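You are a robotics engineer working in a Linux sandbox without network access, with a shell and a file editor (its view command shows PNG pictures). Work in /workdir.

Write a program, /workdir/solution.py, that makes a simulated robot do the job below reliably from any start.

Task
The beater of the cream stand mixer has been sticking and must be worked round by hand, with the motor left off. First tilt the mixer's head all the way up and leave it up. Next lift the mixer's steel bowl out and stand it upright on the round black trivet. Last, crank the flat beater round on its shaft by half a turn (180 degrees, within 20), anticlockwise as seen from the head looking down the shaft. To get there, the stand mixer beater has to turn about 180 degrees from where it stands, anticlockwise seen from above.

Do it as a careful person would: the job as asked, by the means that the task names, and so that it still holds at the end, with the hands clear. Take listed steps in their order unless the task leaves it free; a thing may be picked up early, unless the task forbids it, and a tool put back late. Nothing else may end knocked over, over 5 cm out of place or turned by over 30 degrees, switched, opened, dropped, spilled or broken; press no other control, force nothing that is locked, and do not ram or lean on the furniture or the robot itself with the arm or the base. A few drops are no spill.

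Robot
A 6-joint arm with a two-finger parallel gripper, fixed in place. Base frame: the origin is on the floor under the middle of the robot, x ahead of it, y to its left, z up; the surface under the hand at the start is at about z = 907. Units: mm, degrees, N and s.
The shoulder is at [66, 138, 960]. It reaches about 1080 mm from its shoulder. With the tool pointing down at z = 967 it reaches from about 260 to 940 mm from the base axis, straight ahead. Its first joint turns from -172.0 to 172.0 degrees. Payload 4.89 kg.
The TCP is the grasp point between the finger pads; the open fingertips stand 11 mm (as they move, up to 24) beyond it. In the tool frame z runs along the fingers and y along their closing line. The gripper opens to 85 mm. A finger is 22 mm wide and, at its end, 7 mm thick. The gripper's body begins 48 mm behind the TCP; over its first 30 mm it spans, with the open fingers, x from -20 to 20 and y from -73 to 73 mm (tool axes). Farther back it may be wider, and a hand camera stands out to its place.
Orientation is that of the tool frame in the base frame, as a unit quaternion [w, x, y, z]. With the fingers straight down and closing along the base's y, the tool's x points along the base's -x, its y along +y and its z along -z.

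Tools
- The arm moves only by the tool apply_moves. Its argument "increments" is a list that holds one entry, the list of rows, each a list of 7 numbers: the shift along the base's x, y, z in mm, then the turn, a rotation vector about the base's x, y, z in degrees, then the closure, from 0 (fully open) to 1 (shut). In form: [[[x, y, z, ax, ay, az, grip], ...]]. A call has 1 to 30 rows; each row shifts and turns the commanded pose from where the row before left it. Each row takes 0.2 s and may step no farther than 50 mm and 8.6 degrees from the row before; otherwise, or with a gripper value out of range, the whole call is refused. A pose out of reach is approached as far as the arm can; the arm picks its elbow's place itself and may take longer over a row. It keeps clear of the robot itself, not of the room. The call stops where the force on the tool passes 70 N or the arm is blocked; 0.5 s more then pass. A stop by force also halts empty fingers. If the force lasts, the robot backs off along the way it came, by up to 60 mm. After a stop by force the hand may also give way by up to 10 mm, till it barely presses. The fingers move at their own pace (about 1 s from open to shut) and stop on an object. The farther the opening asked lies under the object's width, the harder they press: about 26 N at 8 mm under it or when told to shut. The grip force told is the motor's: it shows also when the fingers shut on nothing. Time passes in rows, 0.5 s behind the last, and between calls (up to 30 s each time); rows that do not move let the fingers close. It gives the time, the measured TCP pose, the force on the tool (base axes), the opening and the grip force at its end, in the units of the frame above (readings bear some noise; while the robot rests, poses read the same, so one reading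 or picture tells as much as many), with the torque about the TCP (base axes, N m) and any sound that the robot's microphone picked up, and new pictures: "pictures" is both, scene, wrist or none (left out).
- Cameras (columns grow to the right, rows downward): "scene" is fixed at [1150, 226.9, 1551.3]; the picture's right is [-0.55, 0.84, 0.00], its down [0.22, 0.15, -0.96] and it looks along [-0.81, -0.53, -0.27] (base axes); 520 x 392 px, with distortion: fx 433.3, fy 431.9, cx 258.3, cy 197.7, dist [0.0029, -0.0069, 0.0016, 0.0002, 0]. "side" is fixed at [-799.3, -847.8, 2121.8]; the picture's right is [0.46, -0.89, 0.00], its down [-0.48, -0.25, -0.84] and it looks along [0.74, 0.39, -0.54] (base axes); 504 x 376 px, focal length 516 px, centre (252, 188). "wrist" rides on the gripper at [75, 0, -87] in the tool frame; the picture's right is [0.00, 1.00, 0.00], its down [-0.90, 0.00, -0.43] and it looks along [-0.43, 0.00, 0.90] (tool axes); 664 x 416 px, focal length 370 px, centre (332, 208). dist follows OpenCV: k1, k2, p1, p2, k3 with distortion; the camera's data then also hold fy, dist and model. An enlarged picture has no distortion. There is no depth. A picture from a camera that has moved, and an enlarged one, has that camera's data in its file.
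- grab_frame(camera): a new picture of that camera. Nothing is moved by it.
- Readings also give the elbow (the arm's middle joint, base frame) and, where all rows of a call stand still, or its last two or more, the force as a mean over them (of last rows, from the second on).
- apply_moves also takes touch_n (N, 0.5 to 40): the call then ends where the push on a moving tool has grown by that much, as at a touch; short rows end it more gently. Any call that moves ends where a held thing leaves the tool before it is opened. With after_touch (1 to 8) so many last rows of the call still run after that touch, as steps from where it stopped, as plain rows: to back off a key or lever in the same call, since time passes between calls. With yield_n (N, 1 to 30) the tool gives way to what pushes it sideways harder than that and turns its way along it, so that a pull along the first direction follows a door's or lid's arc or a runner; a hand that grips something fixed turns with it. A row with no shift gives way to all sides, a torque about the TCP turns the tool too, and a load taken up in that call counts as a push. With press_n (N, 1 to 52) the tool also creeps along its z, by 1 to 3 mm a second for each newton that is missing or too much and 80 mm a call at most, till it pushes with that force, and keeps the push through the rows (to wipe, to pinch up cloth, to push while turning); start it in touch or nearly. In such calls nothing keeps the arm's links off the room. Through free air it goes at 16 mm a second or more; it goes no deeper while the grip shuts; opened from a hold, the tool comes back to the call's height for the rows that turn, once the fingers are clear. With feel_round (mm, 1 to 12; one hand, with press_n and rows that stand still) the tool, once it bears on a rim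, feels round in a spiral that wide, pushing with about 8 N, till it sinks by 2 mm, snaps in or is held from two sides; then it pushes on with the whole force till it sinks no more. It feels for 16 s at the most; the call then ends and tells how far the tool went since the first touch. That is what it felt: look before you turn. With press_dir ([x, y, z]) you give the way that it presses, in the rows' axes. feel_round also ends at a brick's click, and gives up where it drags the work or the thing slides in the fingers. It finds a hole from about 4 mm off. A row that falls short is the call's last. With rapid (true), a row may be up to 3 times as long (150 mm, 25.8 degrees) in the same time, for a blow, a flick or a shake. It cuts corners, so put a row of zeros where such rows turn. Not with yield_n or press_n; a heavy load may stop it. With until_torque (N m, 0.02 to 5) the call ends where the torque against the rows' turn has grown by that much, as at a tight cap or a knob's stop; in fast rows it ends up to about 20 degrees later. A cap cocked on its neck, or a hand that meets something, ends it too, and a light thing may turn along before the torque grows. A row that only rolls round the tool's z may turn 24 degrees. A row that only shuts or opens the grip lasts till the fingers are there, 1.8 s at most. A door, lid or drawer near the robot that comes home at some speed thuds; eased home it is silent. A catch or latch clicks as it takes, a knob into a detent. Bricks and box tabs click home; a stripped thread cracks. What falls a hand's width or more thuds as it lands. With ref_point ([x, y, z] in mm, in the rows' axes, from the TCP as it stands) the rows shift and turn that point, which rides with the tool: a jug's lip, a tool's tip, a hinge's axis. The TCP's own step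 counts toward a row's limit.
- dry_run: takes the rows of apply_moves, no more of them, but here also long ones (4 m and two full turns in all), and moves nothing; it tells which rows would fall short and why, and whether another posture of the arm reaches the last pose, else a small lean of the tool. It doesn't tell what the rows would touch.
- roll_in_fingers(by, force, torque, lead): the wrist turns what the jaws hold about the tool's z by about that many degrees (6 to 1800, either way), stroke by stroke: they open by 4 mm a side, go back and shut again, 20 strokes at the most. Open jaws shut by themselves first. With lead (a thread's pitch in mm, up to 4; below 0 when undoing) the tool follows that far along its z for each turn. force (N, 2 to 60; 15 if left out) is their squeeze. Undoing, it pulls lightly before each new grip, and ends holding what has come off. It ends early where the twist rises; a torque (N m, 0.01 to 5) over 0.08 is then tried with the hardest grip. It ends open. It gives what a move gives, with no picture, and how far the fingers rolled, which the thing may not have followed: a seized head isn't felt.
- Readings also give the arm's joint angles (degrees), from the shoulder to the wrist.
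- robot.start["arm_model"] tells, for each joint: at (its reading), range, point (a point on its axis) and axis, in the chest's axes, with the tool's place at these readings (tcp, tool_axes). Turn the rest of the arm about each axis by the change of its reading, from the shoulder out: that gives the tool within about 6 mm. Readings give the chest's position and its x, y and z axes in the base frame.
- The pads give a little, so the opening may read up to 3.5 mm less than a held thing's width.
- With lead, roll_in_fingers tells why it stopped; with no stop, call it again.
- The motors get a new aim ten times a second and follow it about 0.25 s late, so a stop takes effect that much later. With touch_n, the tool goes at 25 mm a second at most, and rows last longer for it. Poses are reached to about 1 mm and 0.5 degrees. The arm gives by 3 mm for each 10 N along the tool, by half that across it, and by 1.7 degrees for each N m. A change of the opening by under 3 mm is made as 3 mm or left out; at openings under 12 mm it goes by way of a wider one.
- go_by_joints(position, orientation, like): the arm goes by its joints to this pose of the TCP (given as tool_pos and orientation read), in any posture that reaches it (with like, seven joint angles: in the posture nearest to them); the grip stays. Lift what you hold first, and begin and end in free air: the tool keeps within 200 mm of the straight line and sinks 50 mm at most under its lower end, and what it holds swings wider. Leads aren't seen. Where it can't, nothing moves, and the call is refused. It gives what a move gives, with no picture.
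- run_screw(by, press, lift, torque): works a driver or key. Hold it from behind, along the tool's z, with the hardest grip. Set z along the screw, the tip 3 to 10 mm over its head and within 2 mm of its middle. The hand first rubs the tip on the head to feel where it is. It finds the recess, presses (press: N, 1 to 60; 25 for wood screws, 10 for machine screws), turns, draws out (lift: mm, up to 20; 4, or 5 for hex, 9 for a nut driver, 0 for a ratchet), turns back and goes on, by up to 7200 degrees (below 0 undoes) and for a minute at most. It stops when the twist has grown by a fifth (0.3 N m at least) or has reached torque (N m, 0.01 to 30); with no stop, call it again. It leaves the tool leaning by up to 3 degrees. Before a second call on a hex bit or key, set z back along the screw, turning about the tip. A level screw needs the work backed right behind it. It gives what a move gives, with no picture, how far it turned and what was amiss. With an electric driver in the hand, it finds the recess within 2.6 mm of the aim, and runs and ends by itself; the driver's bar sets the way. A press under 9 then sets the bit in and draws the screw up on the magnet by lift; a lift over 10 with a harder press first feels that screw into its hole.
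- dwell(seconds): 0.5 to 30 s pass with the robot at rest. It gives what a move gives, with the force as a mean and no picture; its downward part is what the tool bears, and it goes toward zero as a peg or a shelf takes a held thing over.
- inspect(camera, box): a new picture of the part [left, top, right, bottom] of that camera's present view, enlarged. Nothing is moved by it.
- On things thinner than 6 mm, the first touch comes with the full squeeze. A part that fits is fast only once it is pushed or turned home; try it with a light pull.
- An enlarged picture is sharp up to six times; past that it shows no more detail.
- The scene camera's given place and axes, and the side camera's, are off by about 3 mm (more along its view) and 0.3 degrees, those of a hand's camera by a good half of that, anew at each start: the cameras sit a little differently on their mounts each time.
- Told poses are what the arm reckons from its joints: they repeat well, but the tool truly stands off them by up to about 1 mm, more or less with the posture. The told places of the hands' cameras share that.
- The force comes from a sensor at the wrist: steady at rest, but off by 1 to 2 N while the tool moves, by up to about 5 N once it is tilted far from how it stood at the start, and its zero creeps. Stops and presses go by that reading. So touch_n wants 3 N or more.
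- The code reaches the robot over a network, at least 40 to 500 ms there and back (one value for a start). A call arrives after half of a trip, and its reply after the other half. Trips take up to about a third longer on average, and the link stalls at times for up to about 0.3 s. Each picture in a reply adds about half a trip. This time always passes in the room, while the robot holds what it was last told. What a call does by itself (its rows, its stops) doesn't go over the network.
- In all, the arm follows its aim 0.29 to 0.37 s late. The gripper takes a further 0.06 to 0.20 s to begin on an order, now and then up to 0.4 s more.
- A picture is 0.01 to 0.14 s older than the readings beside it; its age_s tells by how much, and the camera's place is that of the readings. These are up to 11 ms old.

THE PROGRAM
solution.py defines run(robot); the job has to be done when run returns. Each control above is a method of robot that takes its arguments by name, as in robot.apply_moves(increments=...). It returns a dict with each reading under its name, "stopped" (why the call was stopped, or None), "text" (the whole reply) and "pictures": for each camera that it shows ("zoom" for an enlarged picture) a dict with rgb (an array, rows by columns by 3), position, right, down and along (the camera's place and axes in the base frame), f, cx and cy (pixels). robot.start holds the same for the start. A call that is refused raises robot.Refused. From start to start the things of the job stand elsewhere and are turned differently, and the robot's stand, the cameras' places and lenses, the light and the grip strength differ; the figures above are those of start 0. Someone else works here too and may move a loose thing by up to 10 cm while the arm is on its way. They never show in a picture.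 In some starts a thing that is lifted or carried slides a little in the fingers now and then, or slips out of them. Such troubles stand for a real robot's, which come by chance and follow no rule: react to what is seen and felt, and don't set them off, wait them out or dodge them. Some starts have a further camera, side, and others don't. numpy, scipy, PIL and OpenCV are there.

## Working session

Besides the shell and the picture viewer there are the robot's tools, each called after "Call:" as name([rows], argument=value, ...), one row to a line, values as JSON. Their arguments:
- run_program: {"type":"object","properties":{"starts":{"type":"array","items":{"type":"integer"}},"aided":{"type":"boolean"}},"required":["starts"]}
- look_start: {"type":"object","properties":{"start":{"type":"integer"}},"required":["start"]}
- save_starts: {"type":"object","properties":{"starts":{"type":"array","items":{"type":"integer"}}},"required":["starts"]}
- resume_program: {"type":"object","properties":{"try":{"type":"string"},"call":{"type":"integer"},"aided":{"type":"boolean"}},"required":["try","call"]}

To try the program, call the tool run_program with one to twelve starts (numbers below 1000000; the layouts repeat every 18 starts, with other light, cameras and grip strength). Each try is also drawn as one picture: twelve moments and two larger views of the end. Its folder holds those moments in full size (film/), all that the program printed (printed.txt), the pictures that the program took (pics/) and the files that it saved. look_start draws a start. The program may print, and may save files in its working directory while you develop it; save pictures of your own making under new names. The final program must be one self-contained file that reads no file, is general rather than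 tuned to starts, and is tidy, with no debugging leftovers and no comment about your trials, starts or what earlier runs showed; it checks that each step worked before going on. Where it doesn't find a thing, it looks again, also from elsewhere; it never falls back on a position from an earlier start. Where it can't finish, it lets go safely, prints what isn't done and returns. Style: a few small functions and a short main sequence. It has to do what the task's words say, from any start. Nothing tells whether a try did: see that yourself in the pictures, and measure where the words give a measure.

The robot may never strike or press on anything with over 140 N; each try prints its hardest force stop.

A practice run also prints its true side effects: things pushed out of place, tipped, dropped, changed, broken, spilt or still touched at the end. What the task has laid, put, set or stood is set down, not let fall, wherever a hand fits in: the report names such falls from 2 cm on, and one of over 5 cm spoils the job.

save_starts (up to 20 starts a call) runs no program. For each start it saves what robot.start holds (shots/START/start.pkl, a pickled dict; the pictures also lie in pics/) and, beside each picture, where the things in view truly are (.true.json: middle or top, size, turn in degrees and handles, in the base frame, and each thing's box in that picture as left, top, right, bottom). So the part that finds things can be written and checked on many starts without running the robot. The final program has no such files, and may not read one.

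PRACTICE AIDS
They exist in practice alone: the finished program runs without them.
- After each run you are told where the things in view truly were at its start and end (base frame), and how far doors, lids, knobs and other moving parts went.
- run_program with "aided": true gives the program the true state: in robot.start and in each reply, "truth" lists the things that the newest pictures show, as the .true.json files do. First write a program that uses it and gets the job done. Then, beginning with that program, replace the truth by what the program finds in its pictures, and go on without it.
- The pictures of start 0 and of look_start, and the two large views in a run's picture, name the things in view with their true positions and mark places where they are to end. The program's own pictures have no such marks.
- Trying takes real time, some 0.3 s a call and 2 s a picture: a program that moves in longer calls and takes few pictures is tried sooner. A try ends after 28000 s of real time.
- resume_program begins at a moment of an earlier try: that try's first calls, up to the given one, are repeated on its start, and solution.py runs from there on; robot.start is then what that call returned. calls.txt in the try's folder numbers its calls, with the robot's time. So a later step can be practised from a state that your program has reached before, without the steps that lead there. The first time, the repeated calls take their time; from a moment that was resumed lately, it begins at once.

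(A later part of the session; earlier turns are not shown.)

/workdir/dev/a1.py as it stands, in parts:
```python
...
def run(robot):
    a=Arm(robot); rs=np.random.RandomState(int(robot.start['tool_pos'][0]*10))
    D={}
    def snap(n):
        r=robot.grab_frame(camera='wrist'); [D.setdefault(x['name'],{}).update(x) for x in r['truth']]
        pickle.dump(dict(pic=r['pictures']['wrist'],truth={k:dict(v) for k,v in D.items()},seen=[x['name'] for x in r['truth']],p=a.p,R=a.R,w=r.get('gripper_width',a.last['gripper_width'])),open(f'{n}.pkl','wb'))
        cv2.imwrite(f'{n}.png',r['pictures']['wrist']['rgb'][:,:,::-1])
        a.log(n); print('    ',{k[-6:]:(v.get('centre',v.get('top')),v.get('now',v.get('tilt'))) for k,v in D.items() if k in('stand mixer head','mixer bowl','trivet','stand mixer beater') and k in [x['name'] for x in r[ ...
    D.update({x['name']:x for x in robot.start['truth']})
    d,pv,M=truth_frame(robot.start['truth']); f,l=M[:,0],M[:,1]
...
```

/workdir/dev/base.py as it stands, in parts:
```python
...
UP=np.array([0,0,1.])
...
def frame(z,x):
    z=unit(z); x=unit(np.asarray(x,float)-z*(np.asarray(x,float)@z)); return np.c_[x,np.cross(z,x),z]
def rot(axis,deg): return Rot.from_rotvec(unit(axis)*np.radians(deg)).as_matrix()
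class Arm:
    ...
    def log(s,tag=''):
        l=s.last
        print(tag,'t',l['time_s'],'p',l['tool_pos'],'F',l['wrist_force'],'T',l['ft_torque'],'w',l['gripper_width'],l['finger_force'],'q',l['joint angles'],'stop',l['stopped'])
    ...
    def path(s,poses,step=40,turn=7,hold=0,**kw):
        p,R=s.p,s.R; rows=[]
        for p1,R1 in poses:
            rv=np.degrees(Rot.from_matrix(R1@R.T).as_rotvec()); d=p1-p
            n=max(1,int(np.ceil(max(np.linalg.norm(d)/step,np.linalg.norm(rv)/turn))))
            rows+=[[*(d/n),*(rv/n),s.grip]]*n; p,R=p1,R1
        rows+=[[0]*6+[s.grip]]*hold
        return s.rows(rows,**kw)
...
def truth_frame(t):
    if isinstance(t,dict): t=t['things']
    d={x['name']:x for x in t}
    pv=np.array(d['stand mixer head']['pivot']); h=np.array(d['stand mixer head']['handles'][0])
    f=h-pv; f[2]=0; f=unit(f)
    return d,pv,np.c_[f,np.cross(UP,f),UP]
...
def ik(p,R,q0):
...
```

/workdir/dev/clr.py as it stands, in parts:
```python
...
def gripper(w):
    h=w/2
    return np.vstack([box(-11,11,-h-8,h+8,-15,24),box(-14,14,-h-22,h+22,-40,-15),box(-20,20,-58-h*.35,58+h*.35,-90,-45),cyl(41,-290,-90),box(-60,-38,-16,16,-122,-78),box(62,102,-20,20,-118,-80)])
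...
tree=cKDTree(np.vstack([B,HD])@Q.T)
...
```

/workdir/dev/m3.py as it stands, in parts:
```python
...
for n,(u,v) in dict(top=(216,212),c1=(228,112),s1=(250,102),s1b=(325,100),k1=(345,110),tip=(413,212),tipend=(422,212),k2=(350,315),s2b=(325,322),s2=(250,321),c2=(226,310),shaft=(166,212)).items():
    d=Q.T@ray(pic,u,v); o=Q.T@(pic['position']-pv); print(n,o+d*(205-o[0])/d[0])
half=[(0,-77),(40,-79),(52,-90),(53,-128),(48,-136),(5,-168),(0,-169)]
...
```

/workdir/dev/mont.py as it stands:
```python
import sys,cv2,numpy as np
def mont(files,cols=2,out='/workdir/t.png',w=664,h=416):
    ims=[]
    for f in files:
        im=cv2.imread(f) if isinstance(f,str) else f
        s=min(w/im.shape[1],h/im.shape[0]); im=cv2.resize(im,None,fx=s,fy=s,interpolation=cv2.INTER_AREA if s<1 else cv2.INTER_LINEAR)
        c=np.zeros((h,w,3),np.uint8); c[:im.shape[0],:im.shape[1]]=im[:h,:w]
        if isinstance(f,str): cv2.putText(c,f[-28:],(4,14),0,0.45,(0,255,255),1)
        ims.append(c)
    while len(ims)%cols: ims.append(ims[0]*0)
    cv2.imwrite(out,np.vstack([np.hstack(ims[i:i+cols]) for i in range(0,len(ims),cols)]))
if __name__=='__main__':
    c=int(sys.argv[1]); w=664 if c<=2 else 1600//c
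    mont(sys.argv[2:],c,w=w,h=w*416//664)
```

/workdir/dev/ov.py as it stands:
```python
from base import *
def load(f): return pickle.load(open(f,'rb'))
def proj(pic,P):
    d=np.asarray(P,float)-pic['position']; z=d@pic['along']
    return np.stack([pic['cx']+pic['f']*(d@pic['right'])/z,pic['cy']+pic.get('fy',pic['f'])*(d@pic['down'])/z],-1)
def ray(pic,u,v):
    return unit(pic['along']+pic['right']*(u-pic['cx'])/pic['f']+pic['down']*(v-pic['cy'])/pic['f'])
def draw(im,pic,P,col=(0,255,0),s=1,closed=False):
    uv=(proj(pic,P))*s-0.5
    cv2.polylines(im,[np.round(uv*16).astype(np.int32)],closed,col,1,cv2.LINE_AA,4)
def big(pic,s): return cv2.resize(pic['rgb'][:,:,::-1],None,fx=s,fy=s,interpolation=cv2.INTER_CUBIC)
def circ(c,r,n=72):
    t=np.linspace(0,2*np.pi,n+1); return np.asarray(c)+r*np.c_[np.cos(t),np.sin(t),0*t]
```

View /workdir/t.png

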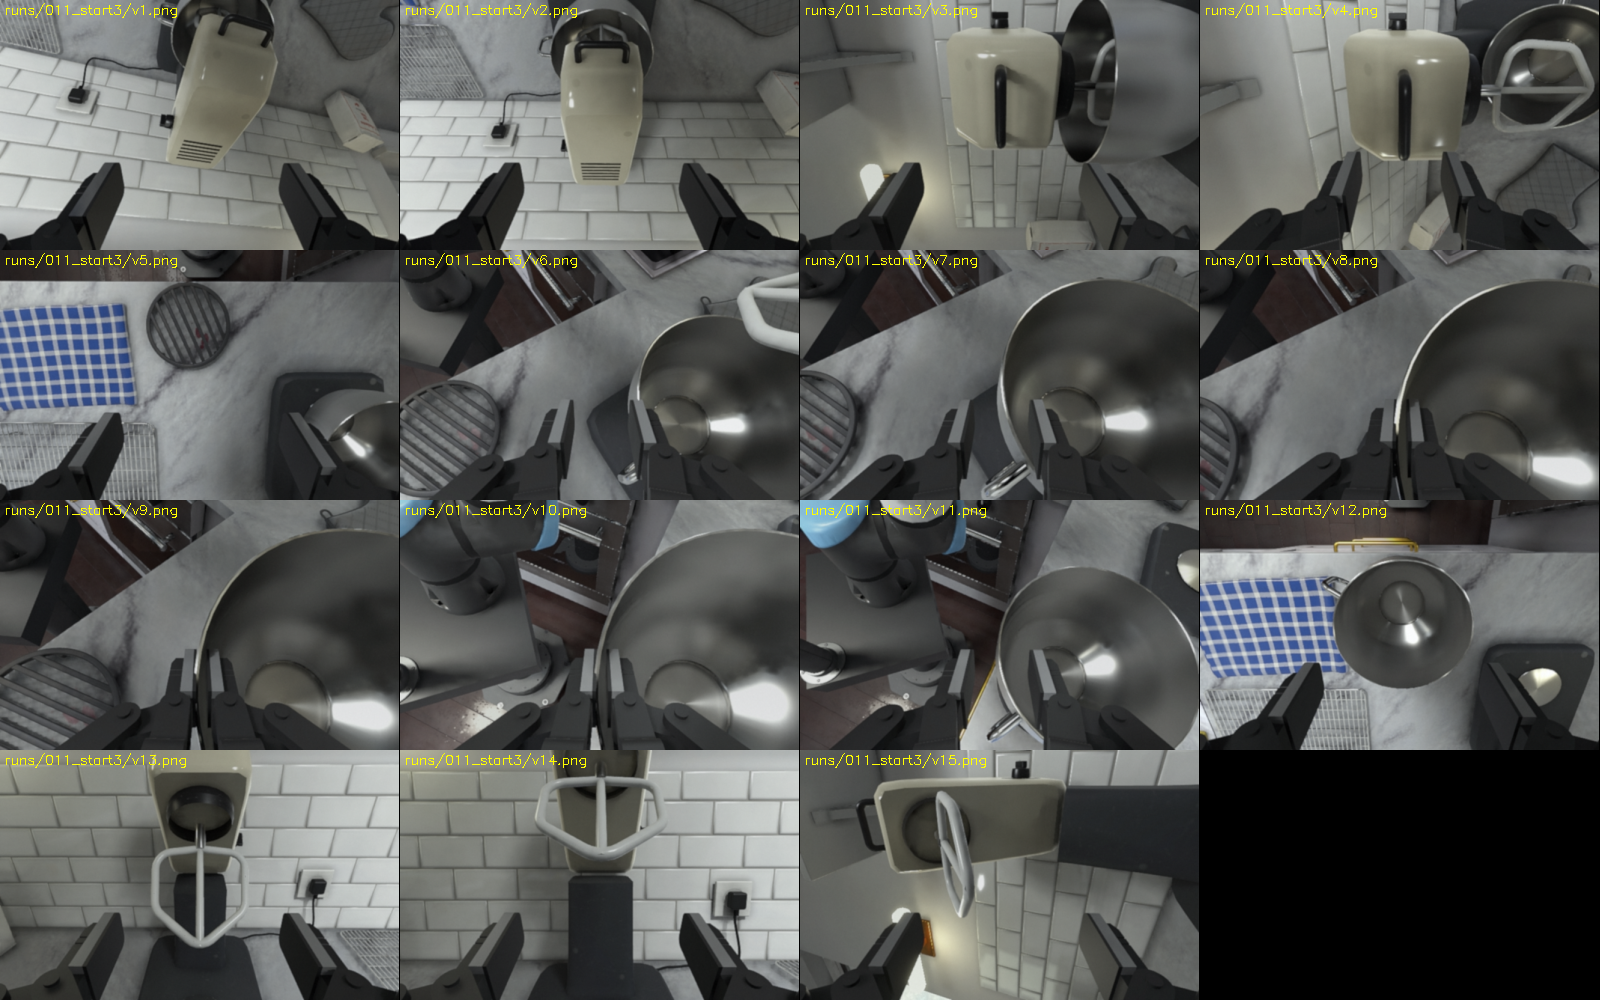

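```bash
cd /workdir/dev; cat > ik4.py <<'E'
from base import *
import clr
L=pickle.load(open('layouts.pkl','rb'))
def grasp(M,phi,tilt):
    f,l=M[:,0],M[:,1]
    r=f*np.cos(np.radians(phi))+l*np.sin(np.radians(phi)); t=np.cross(UP,r)
    z=-UP*np.cos(np.radians(tilt))-t*np.sin(np.radians(tilt))
    return r,rot(t,4)@frame(z,UP)
for phi in [20,30,40,45,55]:
  for tilt in [45,48,52,56]:
    e=[];q6=[]
    for d,pv,M in L:
        r,R=grasp(M,phi,tilt); g=pv+M@[205,0,-52]+98*r
        row=[]
        for p in [g,g-R[:,2]*60,g-R[:,2]*110+r*20]:
            q=ik(p,R,[-55,35,50,42,67,16]); row.append(-1 if q is None else q[2])
        e.append(row)
    r,R=grasp(np.eye(3),phi,tilt); g=np.array([205,0,-52])+98*r
    c=[clr.tree.query(p+clr.gripper(w)@R.T)[0].min() for p,w in[(g,30),(g+UP*10,6),(g+UP*18+r*10,6),(g-R[:,2]*55,30),(g-R[:,2]*110+r*20,30)]]
    print(phi,tilt,'min elbow',np.min(e,0),'clear',np.round(c))
E
python3 ik4.py
```

```text
20 45 min elbow [77.8 69.1 64. ] clear [16. 15. 16. 22. 54.]
20 48 min elbow [77.2 68.4 63.3] clear [16. 15. 19. 27. 60.]
20 52 min elbow [76.4 67.5 62.4] clear [17. 15. 23. 34. 68.]
20 56 min elbow [75.4 66.4 61.4] clear [18. 16. 25. 41. 75.]
30 45 min elbow [68.3 57.  49.6] clear [16. 15. 17. 24. 57.]
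30 48 min elbow [67.1 55.7 48.1] clear [16. 15. 20. 29. 63.]
30 52 min elbow [65.6 53.8 46. ] clear [16. 15. 24. 36. 71.]
30 56 min elbow [63.9 51.9 43.9] clear [17. 17. 27. 43. 76.]
40 45 min elbow [57.8 42.8 30.4] clear [17. 16. 20. 28. 57.]
40 48 min elbow [56.1 40.4 26.9] clear [16. 16. 23. 33. 63.]
40 52 min elbow [53.7 37.1 21.6] clear [17. 17. 26. 39. 71.]
40 56 min elbow [51.3 33.5 15. ] clear [19. 19. 29. 46. 79.]
45 45 min elbow [52.1 34.1 14.1] clear [17. 16. 21. 29. 57.]
45 48 min elbow [50.  30.7 -1. ] clear [17. 17. 24. 34. 63.]
45 52 min elbow [47.1 25.7 -1. ] clear [18. 18. 27. 40. 71.]
45 56 min elbow [44.2 19.9 -1. ] clear [20. 20. 30. 46. 79.]
55 45 min elbow [39.3 -1.  -1. ] clear [19. 19. 23. 31. 56.]
55 48 min elbow [36.1 -1.  -1. ] clear [20. 19. 25. 36. 62.]
55 52 min elbow [31.5 -1.  -1. ] clear [20. 20. 29. 42. 70.]
55 56 min elbow [26.4 -1.  -1. ] clear [22. 23. 32. 46. 78.]
```

```bash
cd /workdir; ls shots/0 shots/0/*; python3 dev/mont.py 5 $(for i in 0 1 2 3 4 5 6 7 8 9 10 11 12 13 14 15 16 17; do ls shots/$i/pics/*scene.png shots/$i/*scene.png 2>/dev/null | head -1; done)
```

```text
shots/0/start.pkl

shots/0:
pics
start.pkl

shots/0/pics:
000_scene.json
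000_scene.png
000_scene.true.json
000_side.json
000_side.png
000_side.true.json
000_wrist.json
000_wrist.png
000_wrist.true.json
```

View /workdir/t.png

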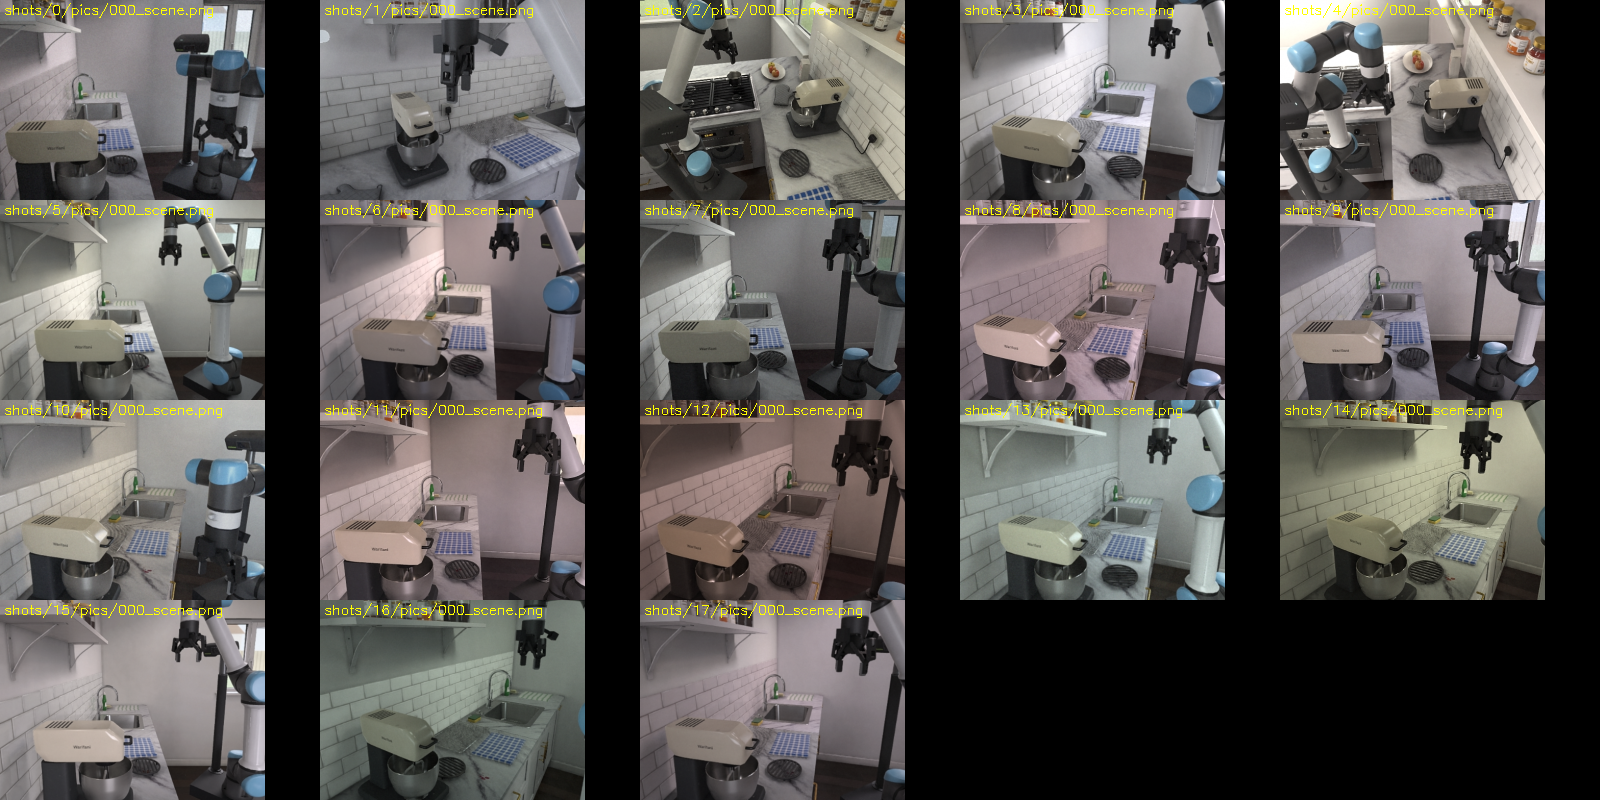

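```bash
cd /workdir/dev; cat > ds.py <<'E'
from ov import *
import glob,os
RUNS=['../runs/010_start0','../runs/010_start5']+[f'../runs/011_start{i}' for i in (1,2,3,4,6,7,8,9)]
def mixer(run):
    d=load(run+'/v2.pkl'); return truth_frame(list(d['truth'].values()))[1:]
def rect(pic,O,A,B,a,b,s=3):
    X,Y=np.meshgrid(np.arange(a[0],a[1],1/s),np.arange(b[0],b[1],1/s))
    uv=proj(pic,O+X[...,None]*A+Y[...,None]*B).astype(np.float32)-0.5
    im=cv2.remap(pic['rgb'][:,:,::-1],uv[...,0],uv[...,1],cv2.INTER_CUBIC)
    for x in range(int(np.ceil(a[0]/20))*20,a[1],20):
        cv2.line(im,(int((x-a[0])*s),0),(int((x-a[0])*s),8),(0,255,0)); cv2.putText(im,str(x),(int((x-a[0])*s)-8,20),0,0.33,(0,255,0))
    for y in range(int(np.ceil(b[0]/20))*20,b[1],20):
        cv2.line(im,(0,int((y-b[0])*s)),(8,int((y-b[0])*s)),(0,255,0)); cv2.putText(im,str(y),(10,int((y-b[0])*s)+4),0,0.33,(0,255,0))
    return im
E
cat > t.py <<'E'
from ds import *
from mont import mont
ims=[]
for run in RUNS[2:5]:
    pv,M=mixer(run)
    for v in ['v1','v2']:
        ims.append(rect(load(f'{run}/{v}.pkl')['pic'],pv+UP*110,M[:,0],M[:,1],(-50,330),(-80,80),2))
mont(ims,2,w=760,h=320)
E
python3 t.py
```

```text
(no output)
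```

View /workdir/t.png

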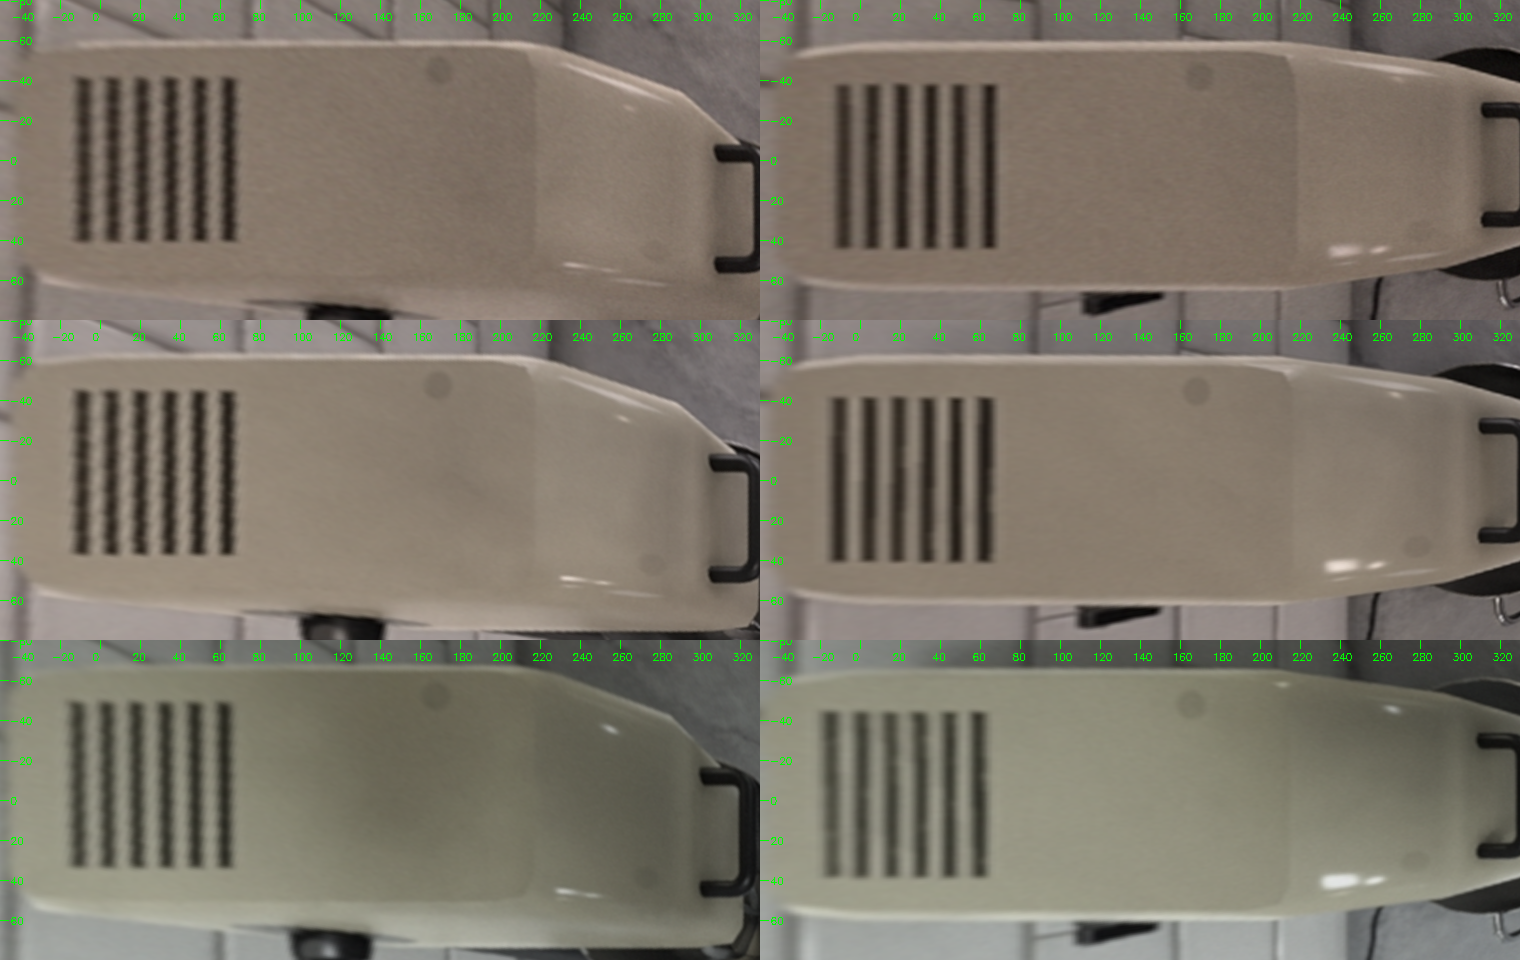

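```bash
cd /workdir/dev; cat > eng.py <<'E'
import cv2
import numpy as np
from scipy.spatial.transform import Rotation
UP = np.array([0.0, 0.0, 1.0])

def outline(corners, radius=0.0, shade=0, step=8.0):
    """Edge samples along a line: point, tangent, offset from the line, sign of the change in brightness."""
    samples = []
    for a, b in zip(np.array(corners[:-1], float), np.array(corners[1:], float)):
        count = max(1, round(np.linalg.norm(b - a) / step))
        for k in range(count):
            for side in (1, -1) if radius else (1,):
                samples.append([*(a + (b - a) * (k + 0.5) / count), *((b - a)/np.linalg.norm(b-a)), side * radius, -side * shade])
    return np.array(samples, np.float32)

def circle(radius, count=60):
    return [(radius * np.cos(t), radius * np.sin(t), 0) for t in np.linspace(0, 2 * np.pi, count + 1)]

def gradients(picture, blur):
    light = np.log(picture["rgb"].astype(np.float32).mean(axis=2) + 12)
    light = cv2.GaussianBlur(light, (0, 0), blur)
    grad = np.dstack([cv2.Sobel(light, cv2.CV_32F, 1, 0), cv2.Sobel(light, cv2.CV_32F, 0, 1)]) * blur / 8
    energy = cv2.GaussianBlur((grad ** 2).sum(axis=2), (0, 0), 1.5 * blur)
    return grad / np.sqrt(1.6 * energy + 0.02 ** 2)[..., None]

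def match(picture, grad, model, origin, axes, poses):
    camera = np.array([picture["right"], picture["down"], picture["along"]])
    turn = (camera @ axes @ Rotation.from_euler("z", poses[:, 3:], degrees=True).as_matrix()).astype(np.float32)
    shift = ((origin + poses[:, :3] @ axes.T - picture["position"]) @ camera.T).astype(np.float32)
    x, y, z = (turn @ model[:, :3].T + shift[..., None]).transpose(1, 0, 2)
    tx, ty, tz = (turn @ model[:, 3:6].T).transpose(1, 0, 2)
    z = np.maximum(z, 1)
    nx, ny = ty - tz * y / z, tz * x / z - tx
    length = np.hypot(nx, ny) + 1e-6
    nx, ny = nx / length, ny / length
    u = picture["cx"] - 0.5 + picture["f"] * (x + nx * model[:, 6]) / z
    v = picture["cy"] - 0.5 + picture["f"] * (y + ny * model[:, 6]) / z
    g = cv2.remap(grad, u.astype(np.float32), v.astype(np.float32), cv2.INTER_LINEAR)
    across = g[..., 0] * nx + g[..., 1] * ny
    return np.where(model[:, 7] == 0, np.abs(across), across * model[:, 7]).__mul__(np.abs(across)).mean(axis=1)

def fit(pictures, model, origin, axes, span, tries=20000):
    rng = np.random.default_rng(0)
    span = np.array(span, float)
    poses = rng.uniform(-span, span, (tries, 4))
    for blur, spread, keep in ((3, 4, 200), (2, 2.5, 100), (1.4, 1.5, 40), (1, 0.8, 20), (1, 0.4, 10), (1,0.2,1)):
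        grads = [gradients(p, blur) for p in pictures]
        score = np.concatenate([np.mean([match(p, g, model, origin, axes, part) for p, g in zip(pictures, grads)], axis=0)
                                for part in np.array_split(poses, len(poses) // 2000 + 1)])
        best = poses[np.argsort(-score)[:keep]]
        poses = np.repeat(best, 4000 // keep, axis=0)
        poses = np.clip(poses + rng.normal(size=poses.shape) * spread * [1, 1, 1, 0.5], -span, span)
    return origin + axes @ best[0, :3], best[0, 3], score.max()
E
cat > t1.py <<'E'
from ds import *
from eng import *
import time
HANDLE=outline([(276,-35,56),(297,-35,56),(302,-30,56),(302,30,56),(297,35,56),(276,35,56)],6,-1,5)
VENT=np.vstack([outline([(14.4*k,-40,114),(14.4*k,40,114)],2.5,-1,20) for k in range(6)])
for run in RUNS:
    pv,M=mixer(run); out=[]
    for v in ['v1','v2']:
        pic=load(f'{run}/{v}.pkl')['pic']
        for mod in (HANDLE,VENT):
            p,a,s=fit([pic],mod,pv,M,[7,7,0,0],3000); out.append('%s %.2f'%((M.T@(p-pv))[:2],s))
    for mod in (HANDLE,VENT):
        p,a,s=fit([load(f'{run}/{v}.pkl')['pic'] for v in ['v1','v2']],mod,pv,M,[7,7,10,0],3000); out.append('%s %.2f'%((M.T@(p-pv)),s))
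    p,a,s=fit([load(f'{run}/v3.pkl')['pic']],HANDLE,pv,M,[10,10,10,0],3000); out.append('%s %.2f'%((M.T@(p-pv)),s))
    print(run[-2:],' | '.join(out))
E
time python3 t1.py
```

```text
t0 [-5.9 -0.8] 0.21 | [ 3.4 -4.9] 0.93 | [-2.8 -1.2] 0.62 | [3. 2.] 0.57 | [-6.8 -2.1 -7.9] 0.40 | [ 3.5 -4.8  0.2] 0.74 | [-10.   -9.8  -0.2] 0.56
t5 [-6.6 -0.4] 0.53 | [-2.5 -7. ] 0.69 | [-5.  2.] 0.56 | [-0.4 -3.9] 0.55 | [-3.5  1.8  2.6] 0.48 | [-7.   1.7 -3.1] 0.59 | [-10.   -4.6   3.4] 0.49
t1 [-3.4  2.2] 0.47 | [-0.8 -5.2] 0.66 | [-2.3  2.7] 0.59 | [-0.  -3.5] 0.54 | [-3.9  2.1 -2.7] 0.51 | [-7.  -3.2 -3.6] 0.60 | [-10.   -3.9   3.2] 0.55
t2 [-3.5 -0.7] 0.46 | [-1.6 -7. ] 0.69 | [-3.2  0.3] 0.63 | [-3.6 -6.6] 0.57 | [-7.   0.6 -6.5] 0.56 | [-7.   3.6 -3. ] 0.62 | [-10.   -5.6  -0.2] 0.53
t3 [-3.5 -4.7] 0.63 | [-3.6 -0.5] 0.77 | [-4.5 -2.6] 0.57 | [-4.3 -7. ] 0.54 | [-2.9 -3.3  1.4] 0.57 | [-2.4 -4.6  0.9] 0.65 | [-10.   -9.   -0.4] 0.52
t4 [-1.1  3.2] 0.49 | [ 5.8 -3. ] 0.71 | [-0.7  3. ] 0.61 | [ 5.4 -2.4] 0.53 | [-2.1  2.7 -2.4] 0.56 | [ 3.5 -3.3 -1. ] 0.62 | [-10.   -4.1   1.7] 0.57
t6 [-4.4 -1.5] 0.52 | [-1.4 -7. ] 0.63 | [-4.1 -0.5] 0.61 | [-0.6  2.4] 0.53 | [-6.3 -2.2 -3.6] 0.55 | [-7.   3.1 -3.1] 0.59 | [-10.   -7.1   1. ] 0.54
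t7 [-5.6  1.6] 0.52 | [ 0.5 -4.7] 0.70 | [-5.1  1.7] 0.57 | [-0.7 -2.3] 0.55 | [-6.2  1.5 -1.6] 0.54 | [-6.8 -4.  -4.2] 0.62 | [-10.   -3.7   4. ] 0.50
t8 [-2.5 -0.7] 0.51 | [ 2.4 -7. ] 0.76 | [-2.  -0.4] 0.65 | [ 3.4 -6.8] 0.56 | [-4.4 -1.7 -3.9] 0.59 | [-2.9  3.9 -3.2] 0.67 | [-10.   -5.8   1.3] 0.56
t9 [-0.6 -2.6] 0.46 | [0.7 0.2] 0.73 | [-0.2 -1.3] 0.62 | [ 0.  -1.8] 0.55 | [-1.5 -2.  -2.1] 0.53 | [-5.6  0.2 -3.8] 0.63 | [-10.    0.3  -2. ] 0.55
real	0m9.297s
user	0m8.956s
sys	0m0.374s
```

```bash
cd /workdir/dev; cat >> ds.py <<'E'
def show(pic,model,origin,axes,yaw=0,s=3,crop=True,pad=25):
    im=big(pic,s); A=axes@rot(UP,yaw)
    P=origin+model[:,:3]@A.T; T=model[:,3:6]@A.T
    uv=proj(pic,P); d=proj(pic,P+T)-uv; d/=np.linalg.norm(d,axis=1)[:,None]; n=np.c_[d[:,1],-d[:,0]]
    z=(P-pic['position'])@pic['along']; e=uv+n*(model[:,6]*pic['f']/z)[:,None]
    for q in e: cv2.circle(im,tuple(np.round((q*s-0.5)*16).astype(int)),20,(0,255,0),-1,cv2.LINE_AA,4)
    if crop:
        lo=np.maximum((e.min(0)-pad)*s,0).astype(int); hi=np.maximum(((e.max(0)+pad)*s).astype(int),lo+10); im=im[lo[1]:hi[1],lo[0]:hi[0]]
    return im if im.size else np.zeros((10,10,3),np.uint8)
E
cat > t.py <<'E'
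from ds import *
from eng import *
from mont import mont
HANDLE=outline([(276,-35,56),(297,-35,56),(302,-30,56),(302,30,56),(297,35,56),(276,35,56)],6,-1,5)
ims=[]
for run in [RUNS[3],RUNS[8]]:
    pv,M=mixer(run)
    for v in ['v1','v2','v3']:
        ims.append(show(load(f'{run}/{v}.pkl')['pic'],HANDLE,pv,M,s=5))
mont(ims,3,w=500,h=450)
E
python3 t.py
```

```text
(no output)
```

View /workdir/t.png

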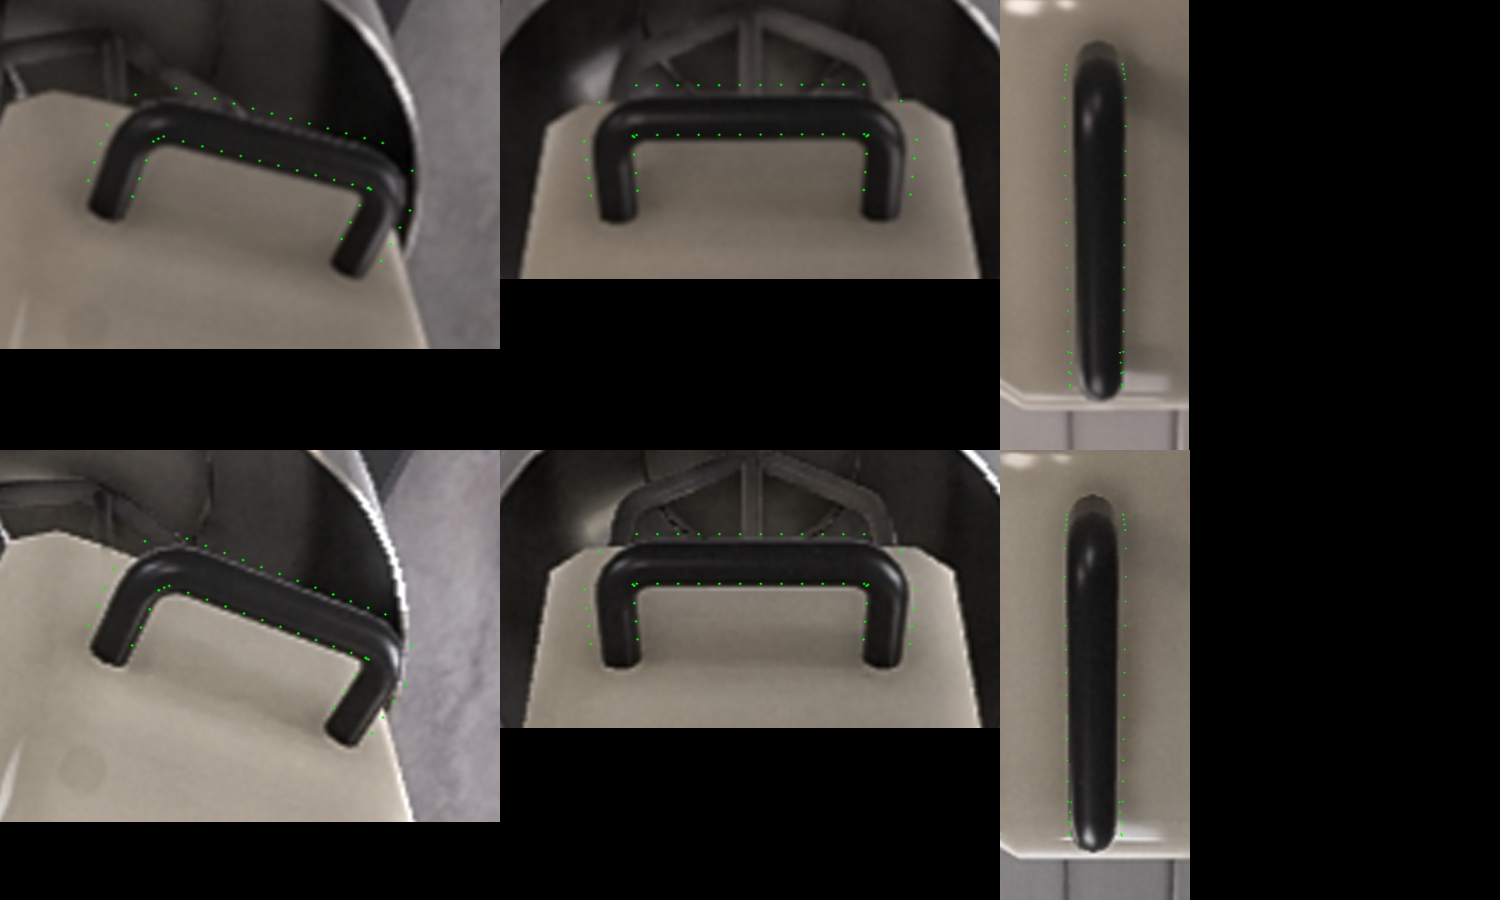

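```bash
cd /workdir/dev; cat > cal.py <<'E'
from ds import *
from eng import *
from scipy.optimize import minimize
def head(q):
    bf,hw,hr,f0,pitch,vz,vr,vw=q
    H=outline([(274,-hw,56),(bf-7,-hw,56),(bf-2,-hw+2,56),(bf,-hw+7,56),(bf,hw-7,56),(bf-2,hw-2,56),(bf-7,hw,56),(274,hw,56)],hr,-1,5.3)
    V=[outline([(f0+pitch*k,-38,vz),(f0+pitch*k,38,vz)],vr,-1,20) for k in range(6)]
    E=[outline([(f0+pitch*k+2*s,s*vw,vz),(f0+pitch*k-2*s,s*vw,vz)],0,SG,20) for k in range(6) for s in(1,-1)]
    return np.vstack([H]+V+E)
data=[]
for run in RUNS:
    pv,M=mixer(run); pics=[load(f'{run}/{v}.pkl')['pic'] for v in ['v1','v2']]
    data.append((pv,M,pics,[gradients(p,1) for p in pics]))
q=np.array([300.5,34,5,0,14.4,114,2.5,41])
for SG in (1,-1):
    print(SG,[round(float(fit(d[2],head(q),d[0],d[1],[7,7,7,2],3000)[2]),3) for d in data[:4]])
SG=int(input())
for it in range(3):
    off=[]
    for pv,M,pics,G in data:
        p,a,s=fit(pics,head(q),pv,M,[7,7,7,2],3000); off.append(np.r_[M.T@(p-pv),a,s])
    off=np.array(off); print(off.mean(0).round(2).tolist(),off.std(0).round(2).tolist())
    cost=lambda q:-np.mean([match(p,g,head(q),pv,M,o[None,:4])[0] for (pv,M,pics,G),o in zip(data,off) for p,g in zip(pics,G)])
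    r=minimize(cost,q,method='Powell',options=dict(xtol=0.01,ftol=1e-4,direc=np.diag([.5,.5,.2,.5,.1,.5,.2,.5]))); q=r.x; print(q.round(2).tolist(),-r.fun)
print(off)
E
echo 1 | python3 cal.py
```

```text
1 [0.645, 0.609, 0.691, 0.715]
-1 [0.56, 0.548, 0.602, 0.645]
[-1.28, -0.31, -0.87, 0.05, 0.71] [2.03, 2.25, 1.84, 0.16, 0.05]
[300.49, 33.91, 5.0, 0.05, 14.35, 114.01, 1.69, 40.42] 0.8353056
[-1.17, -0.42, -0.77, 0.08, 0.84] [1.92, 2.17, 1.76, 0.12, 0.08]
[300.43, 33.91, 5.0, 0.13, 14.35, 114.01, 1.68, 40.42] 0.8433464
[-1.05, -0.2, -0.64, 0.04, 0.84] [1.94, 2.31, 1.77, 0.16, 0.08]
[300.43, 33.91, 4.99, 0.33, 14.29, 113.97, 1.69, 40.42] 0.8456252
[[-1.7 -2.7 -2.5  0.2  0.7]
 [-4.   0.8 -1.5  0.2  0.7]
 [ 0.6  2.4  0.6 -0.   0.9]
 [-0.8 -0.8  0.6  0.2  0.9]
 [-0.3 -3.7  2.4  0.1  0.9]
 [ 0.2  3.7 -2.9 -0.2  0.9]
 [-1.6 -1.1 -0.   0.   0.9]
 [-4.2  2.4 -2.5 -0.3  0.8]
 [-1.3 -1.6 -2.   0.1  0.9]
 [ 2.6 -1.4  1.4  0.   0.9]]
```

```bash
cd /workdir/dev; cat >> eng.py <<'E'

HANDLE = outline([(274, -34, 56), (293, -34, 56), (298, -32, 56), (300, -27, 56), (300, 27, 56), (298, 32, 56), (293, 34, 56), (274, 34, 56)], 5, -1, 5)
VENTS = [outline([(f, -38, 113.5), (f, 38, 113.5)], 1.7, -1, 25) for f in np.arange(6) * 14.3 - 0.5]
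VENTS += [outline([(f + 2 * s, 40.5 * s, 113.5), (f - 2 * s, 40.5 * s, 113.5)], 0, 1) for f in np.arange(6) * 14.3 - 0.5 for s in (1, -1)]
HEAD = np.vstack([HANDLE, *VENTS])
E
cat > t1.py <<'E'
from ds import *
from eng import *
import time
rs=np.random.RandomState(1)
mod=HEAD.copy(); mod[:,0]-=200
print(len(mod))
for run in RUNS:
    pv,M=mixer(run); out=[]
    pic=load(f'{run}/v1.pkl')['pic']
    for k in range(4):
        t=time.time()
        O=pv+M@[200,0,0]+np.r_[rs.uniform(-50,50,2),rs.uniform(-10,10)]; A=rot(UP,rs.uniform(-30,30))@M
        p,a,s=fit([pic],mod,O,A,[90,90,20,45],100000); A=A@rot(UP,a); 
        out.append('%s %.1f %.2f'%((M.T@(p-A@[200,0,0]-pv)).round(),np.degrees(np.arcsin(A[:,0]@M[:,1])),s))
    print(run[-2:],' | '.join(out),round(time.time()-t,1))
E
time python3 t1.py; nproc
```

```text
94
t0 [-2. -4. -4.] 0.3 0.59 | [-2. -4. -4.] 0.4 0.59 | [-2. -4. -3.] 0.4 0.59 | [-3. -4. -4.] 0.4 0.59 0.5
t5 [-4. -2. -1.] 0.5 0.87 | [-4. -2. -1.] 0.5 0.87 | [-4. -2. -1.] 0.5 0.87 | [-4. -2. -1.] 0.5 0.86 0.5
t1 [-0.  1.  1.] 0.3 0.85 | [0. 2. 1.] 0.3 0.85 | [0. 2. 1.] 0.2 0.85 | [0. 2. 1.] 0.2 0.85 0.5
t2 [-0. -2.  1.] 0.5 0.85 | [-0. -2.  1.] 0.4 0.85 | [-0. -2.  1.] 0.5 0.85 | [-0. -2.  1.] 0.4 0.85 0.4
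t3 [ 0. -5.  2.] 0.2 0.90 | [ 0. -4.  2.] 0.1 0.90 | [ 0. -5.  2.] 0.2 0.90 | [ 0. -5.  2.] 0.2 0.90 0.4
t4 [ 0.  2. -3.] -0.0 0.92 | [ 0.  2. -3.] 0.0 0.92 | [ 0.  2. -3.] 0.0 0.92 | [ 0.  2. -3.] 0.0 0.92 0.4
t6 [-1. -3.  0.] 0.3 0.88 | [-1. -3. -0.] 0.2 0.88 | [-1. -3.  0.] 0.2 0.88 | [-1. -3.  0.] 0.2 0.88 0.4
t7 [-4. -1. -3.] 0.2 0.88 | [-4. -0. -3.] 0.2 0.88 | [-4. -0. -3.] 0.2 0.88 | [-4. -1. -3.] 0.2 0.88 0.4
t8 [-1. -3. -2.] 0.4 0.93 | [-1. -3. -2.] 0.3 0.93 | [-1. -3. -2.] 0.4 0.93 | [-1. -3. -2.] 0.3 0.93 0.4
t9 [ 3. -3.  1.] 0.3 0.86 | [ 3. -3.  1.] 0.3 0.86 | [ 3. -3.  1.] 0.3 0.86 | [ 2. -3.  1.] 0.3 0.86 0.4
2
real	0m18.108s
user	0m15.840s
sys	0m4.579s
```

Call:
save_starts(starts=[100,101,102,103,104,105,106,107,108,109,110,111,112,113,114,115,116,117,118,119])

```text
shots/100: start.pkl, pics/000_scene.true.json, pics/000_wrist.true.json, pics/000_side.true.json
shots/101: start.pkl, pics/000_scene.true.json, pics/000_wrist.true.json, pics/000_side.true.json
shots/102: start.pkl, pics/000_scene.true.json, pics/000_wrist.true.json, pics/000_side.true.json
shots/103: start.pkl, pics/000_scene.true.json, pics/000_wrist.true.json, pics/000_side.true.json
shots/104: start.pkl, pics/000_scene.true.json, pics/000_wrist.true.json, pics/000_side.true.json
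shots/105: start.pkl, pics/000_scene.true.json, pics/000_wrist.true.json, pics/000_side.true.json
shots/106: start.pkl, pics/000_scene.true.json, pics/000_wrist.true.json, pics/000_side.true.json
shots/107: start.pkl, pics/000_scene.true.json, pics/000_wrist.true.json, pics/000_side.true.json
shots/108: start.pkl, pics/000_scene.true.json, pics/000_wrist.true.json, pics/000_side.true.json
shots/109: start.pkl, pics/000_scene.true.json, pics/000_wrist.true.json, pics/000_side.true.json
shots/110: start.pkl, pics/000_scene.true.json, pics/000_wrist.true.json, pics/000_side.true.json
shots/111: start.pkl, pics/000_scene.true.json, pics/000_wrist.true.json, pics/000_side.true.json
shots/112: start.pkl, pics/000_scene.true.json, pics/000_wrist.true.json, pics/000_side.true.json
shots/113: start.pkl, pics/000_scene.true.json, pics/000_wrist.true.json, pics/000_side.true.json
shots/114: start.pkl, pics/000_scene.true.json, pics/000_wrist.true.json, pics/000_side.true.json
shots/115: start.pkl, pics/000_scene.true.json, pics/000_wrist.true.json, pics/000_side.true.json
shots/116: start.pkl, pics/000_scene.true.json, pics/000_wrist.true.json, pics/000_side.true.json
shots/117: start.pkl, pics/000_scene.true.json, pics/000_wrist.true.json, pics/000_side.true.json
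shots/118: start.pkl, pics/000_scene.true.json, pics/000_wrist.true.json, pics/000_side.true.json
shots/119: start.pkl, pics/000_scene.true.json, pics/000_wrist.true.json, pics/000_side.true.json
```

Call:
save_starts(starts=[200,201,202,203,204,205,206,207,208,209,210,211,212,213,214,215,216,217,218,219])

```text
shots/200: start.pkl, pics/000_scene.true.json, pics/000_wrist.true.json, pics/000_side.true.json
shots/201: start.pkl, pics/000_scene.true.json, pics/000_wrist.true.json, pics/000_side.true.json
shots/202: start.pkl, pics/000_scene.true.json, pics/000_wrist.true.json, pics/000_side.true.json
shots/203: start.pkl, pics/000_scene.true.json, pics/000_wrist.true.json, pics/000_side.true.json
shots/204: start.pkl, pics/000_scene.true.json, pics/000_wrist.true.json, pics/000_side.true.json
shots/205: start.pkl, pics/000_scene.true.json, pics/000_wrist.true.json, pics/000_side.true.json
shots/206: start.pkl, pics/000_scene.true.json, pics/000_wrist.true.json, pics/000_side.true.json
shots/207: start.pkl, pics/000_scene.true.json, pics/000_wrist.true.json, pics/000_side.true.json
shots/208: start.pkl, pics/000_scene.true.json, pics/000_wrist.true.json, pics/000_side.true.json
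shots/209: start.pkl, pics/000_scene.true.json, pics/000_wrist.true.json, pics/000_side.true.json
shots/210: start.pkl, pics/000_scene.true.json, pics/000_wrist.true.json, pics/000_side.true.json
shots/211: start.pkl, pics/000_scene.true.json, pics/000_wrist.true.json, pics/000_side.true.json
shots/212: start.pkl, pics/000_scene.true.json, pics/000_wrist.true.json, pics/000_side.true.json
shots/213: start.pkl, pics/000_scene.true.json, pics/000_wrist.true.json, pics/000_side.true.json
shots/214: start.pkl, pics/000_scene.true.json, pics/000_wrist.true.json, pics/000_side.true.json
shots/215: start.pkl, pics/000_scene.true.json, pics/000_wrist.true.json, pics/000_side.true.json
shots/216: start.pkl, pics/000_scene.true.json, pics/000_wrist.true.json, pics/000_side.true.json
shots/217: start.pkl, pics/000_scene.true.json, pics/000_wrist.true.json, pics/000_side.true.json
shots/218: start.pkl, pics/000_scene.true.json, pics/000_wrist.true.json, pics/000_side.true.json
shots/219: start.pkl, pics/000_scene.true.json, pics/000_wrist.true.json, pics/000_side.true.json
```

```bash
cd /workdir/dev; cat >> ds.py <<'E'
STARTS=sorted(int(os.path.basename(d)) for d in glob.glob('../shots/*'))
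def start(s):
    st=load(f'../shots/{s}/start.pkl'); t=[]
    for fn in sorted(glob.glob(f'../shots/{s}/pics/*.true.json')):
        j=json.load(open(fn)); t+= j['things'] if isinstance(j,dict) else j
    return (st,)+truth_frame(t)
E
cat > t.py <<'E'
from ds import *
from mont import mont
ims=[]
for s in [0,1,2,4,5,8,12,14,16,109,110,112,200,202,205,211]:
    st,d,pv,M=start(s); pic=st['pictures']['scene']
    rgb=cv2.GaussianBlur(pic['rgb'].astype(np.float32),(0,0),2)+10
    y=np.log((rgb[...,0]+rgb[...,1])/2/rgb[...,2]); y-=np.median(y)
    im=cv2.applyColorMap(np.clip(y*640+64,0,255).astype(np.uint8),cv2.COLORMAP_JET)
    cv2.putText(im,str(s),(5,30),0,1,(255,255,255),2); ims.append(im)
mont(ims,4,w=390,h=294)
print([start(s)[0]['tool_pos'] for s in [0,18*6,18*12,1,109,217]], st.keys(), pic.keys())
print([ (s,round(start(s)[1]['trivet'].get('centre',start(s)[1]['trivet'].get('top'))[2])) for s in [0,108,216,1,109,217]])
print([start(s)[0]['pictures']['scene']['position'] for s in [0,18*6,18*12,1,109,217]])
E
python3 t.py
```

```text
[[511.2, 114.8, 1229.8], [384.1, -53.5, 1490.4], [387.8, -10.6, 1466.1], [361.9, 140.5, 1470.9], [365.1, 131.1, 1471.2], [375.0, -98.7, 1470.6]] dict_keys(['stopped', 'text', 'time_s', 'tool_pos', 'orientation', 'wrist_force', 'ft_torque', 'gripper_width', 'finger_force', 'joint angles', 'elbow', 'chest position', 'chest axes', 'pictures', 'arm_model']) dict_keys(['position', 'right', 'down', 'along', 'f', 'cx', 'cy', 'fy', 'dist', 'model', 'age_s', 'rgb'])
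[(0, 924), (108, 924), (216, 924), (1, 929), (109, 929), (217, 929)]
[array([1150. ,  226.9, 1551.3]), array([1009.5,  247.2, 1591.7]), array([1082. ,  198.5, 1524. ]), array([ 212. ,  569. , 1615.3]), array([ 880.1,  525.9, 1527. ]), array([ 773.5,  540.3, 1614.3])]
```

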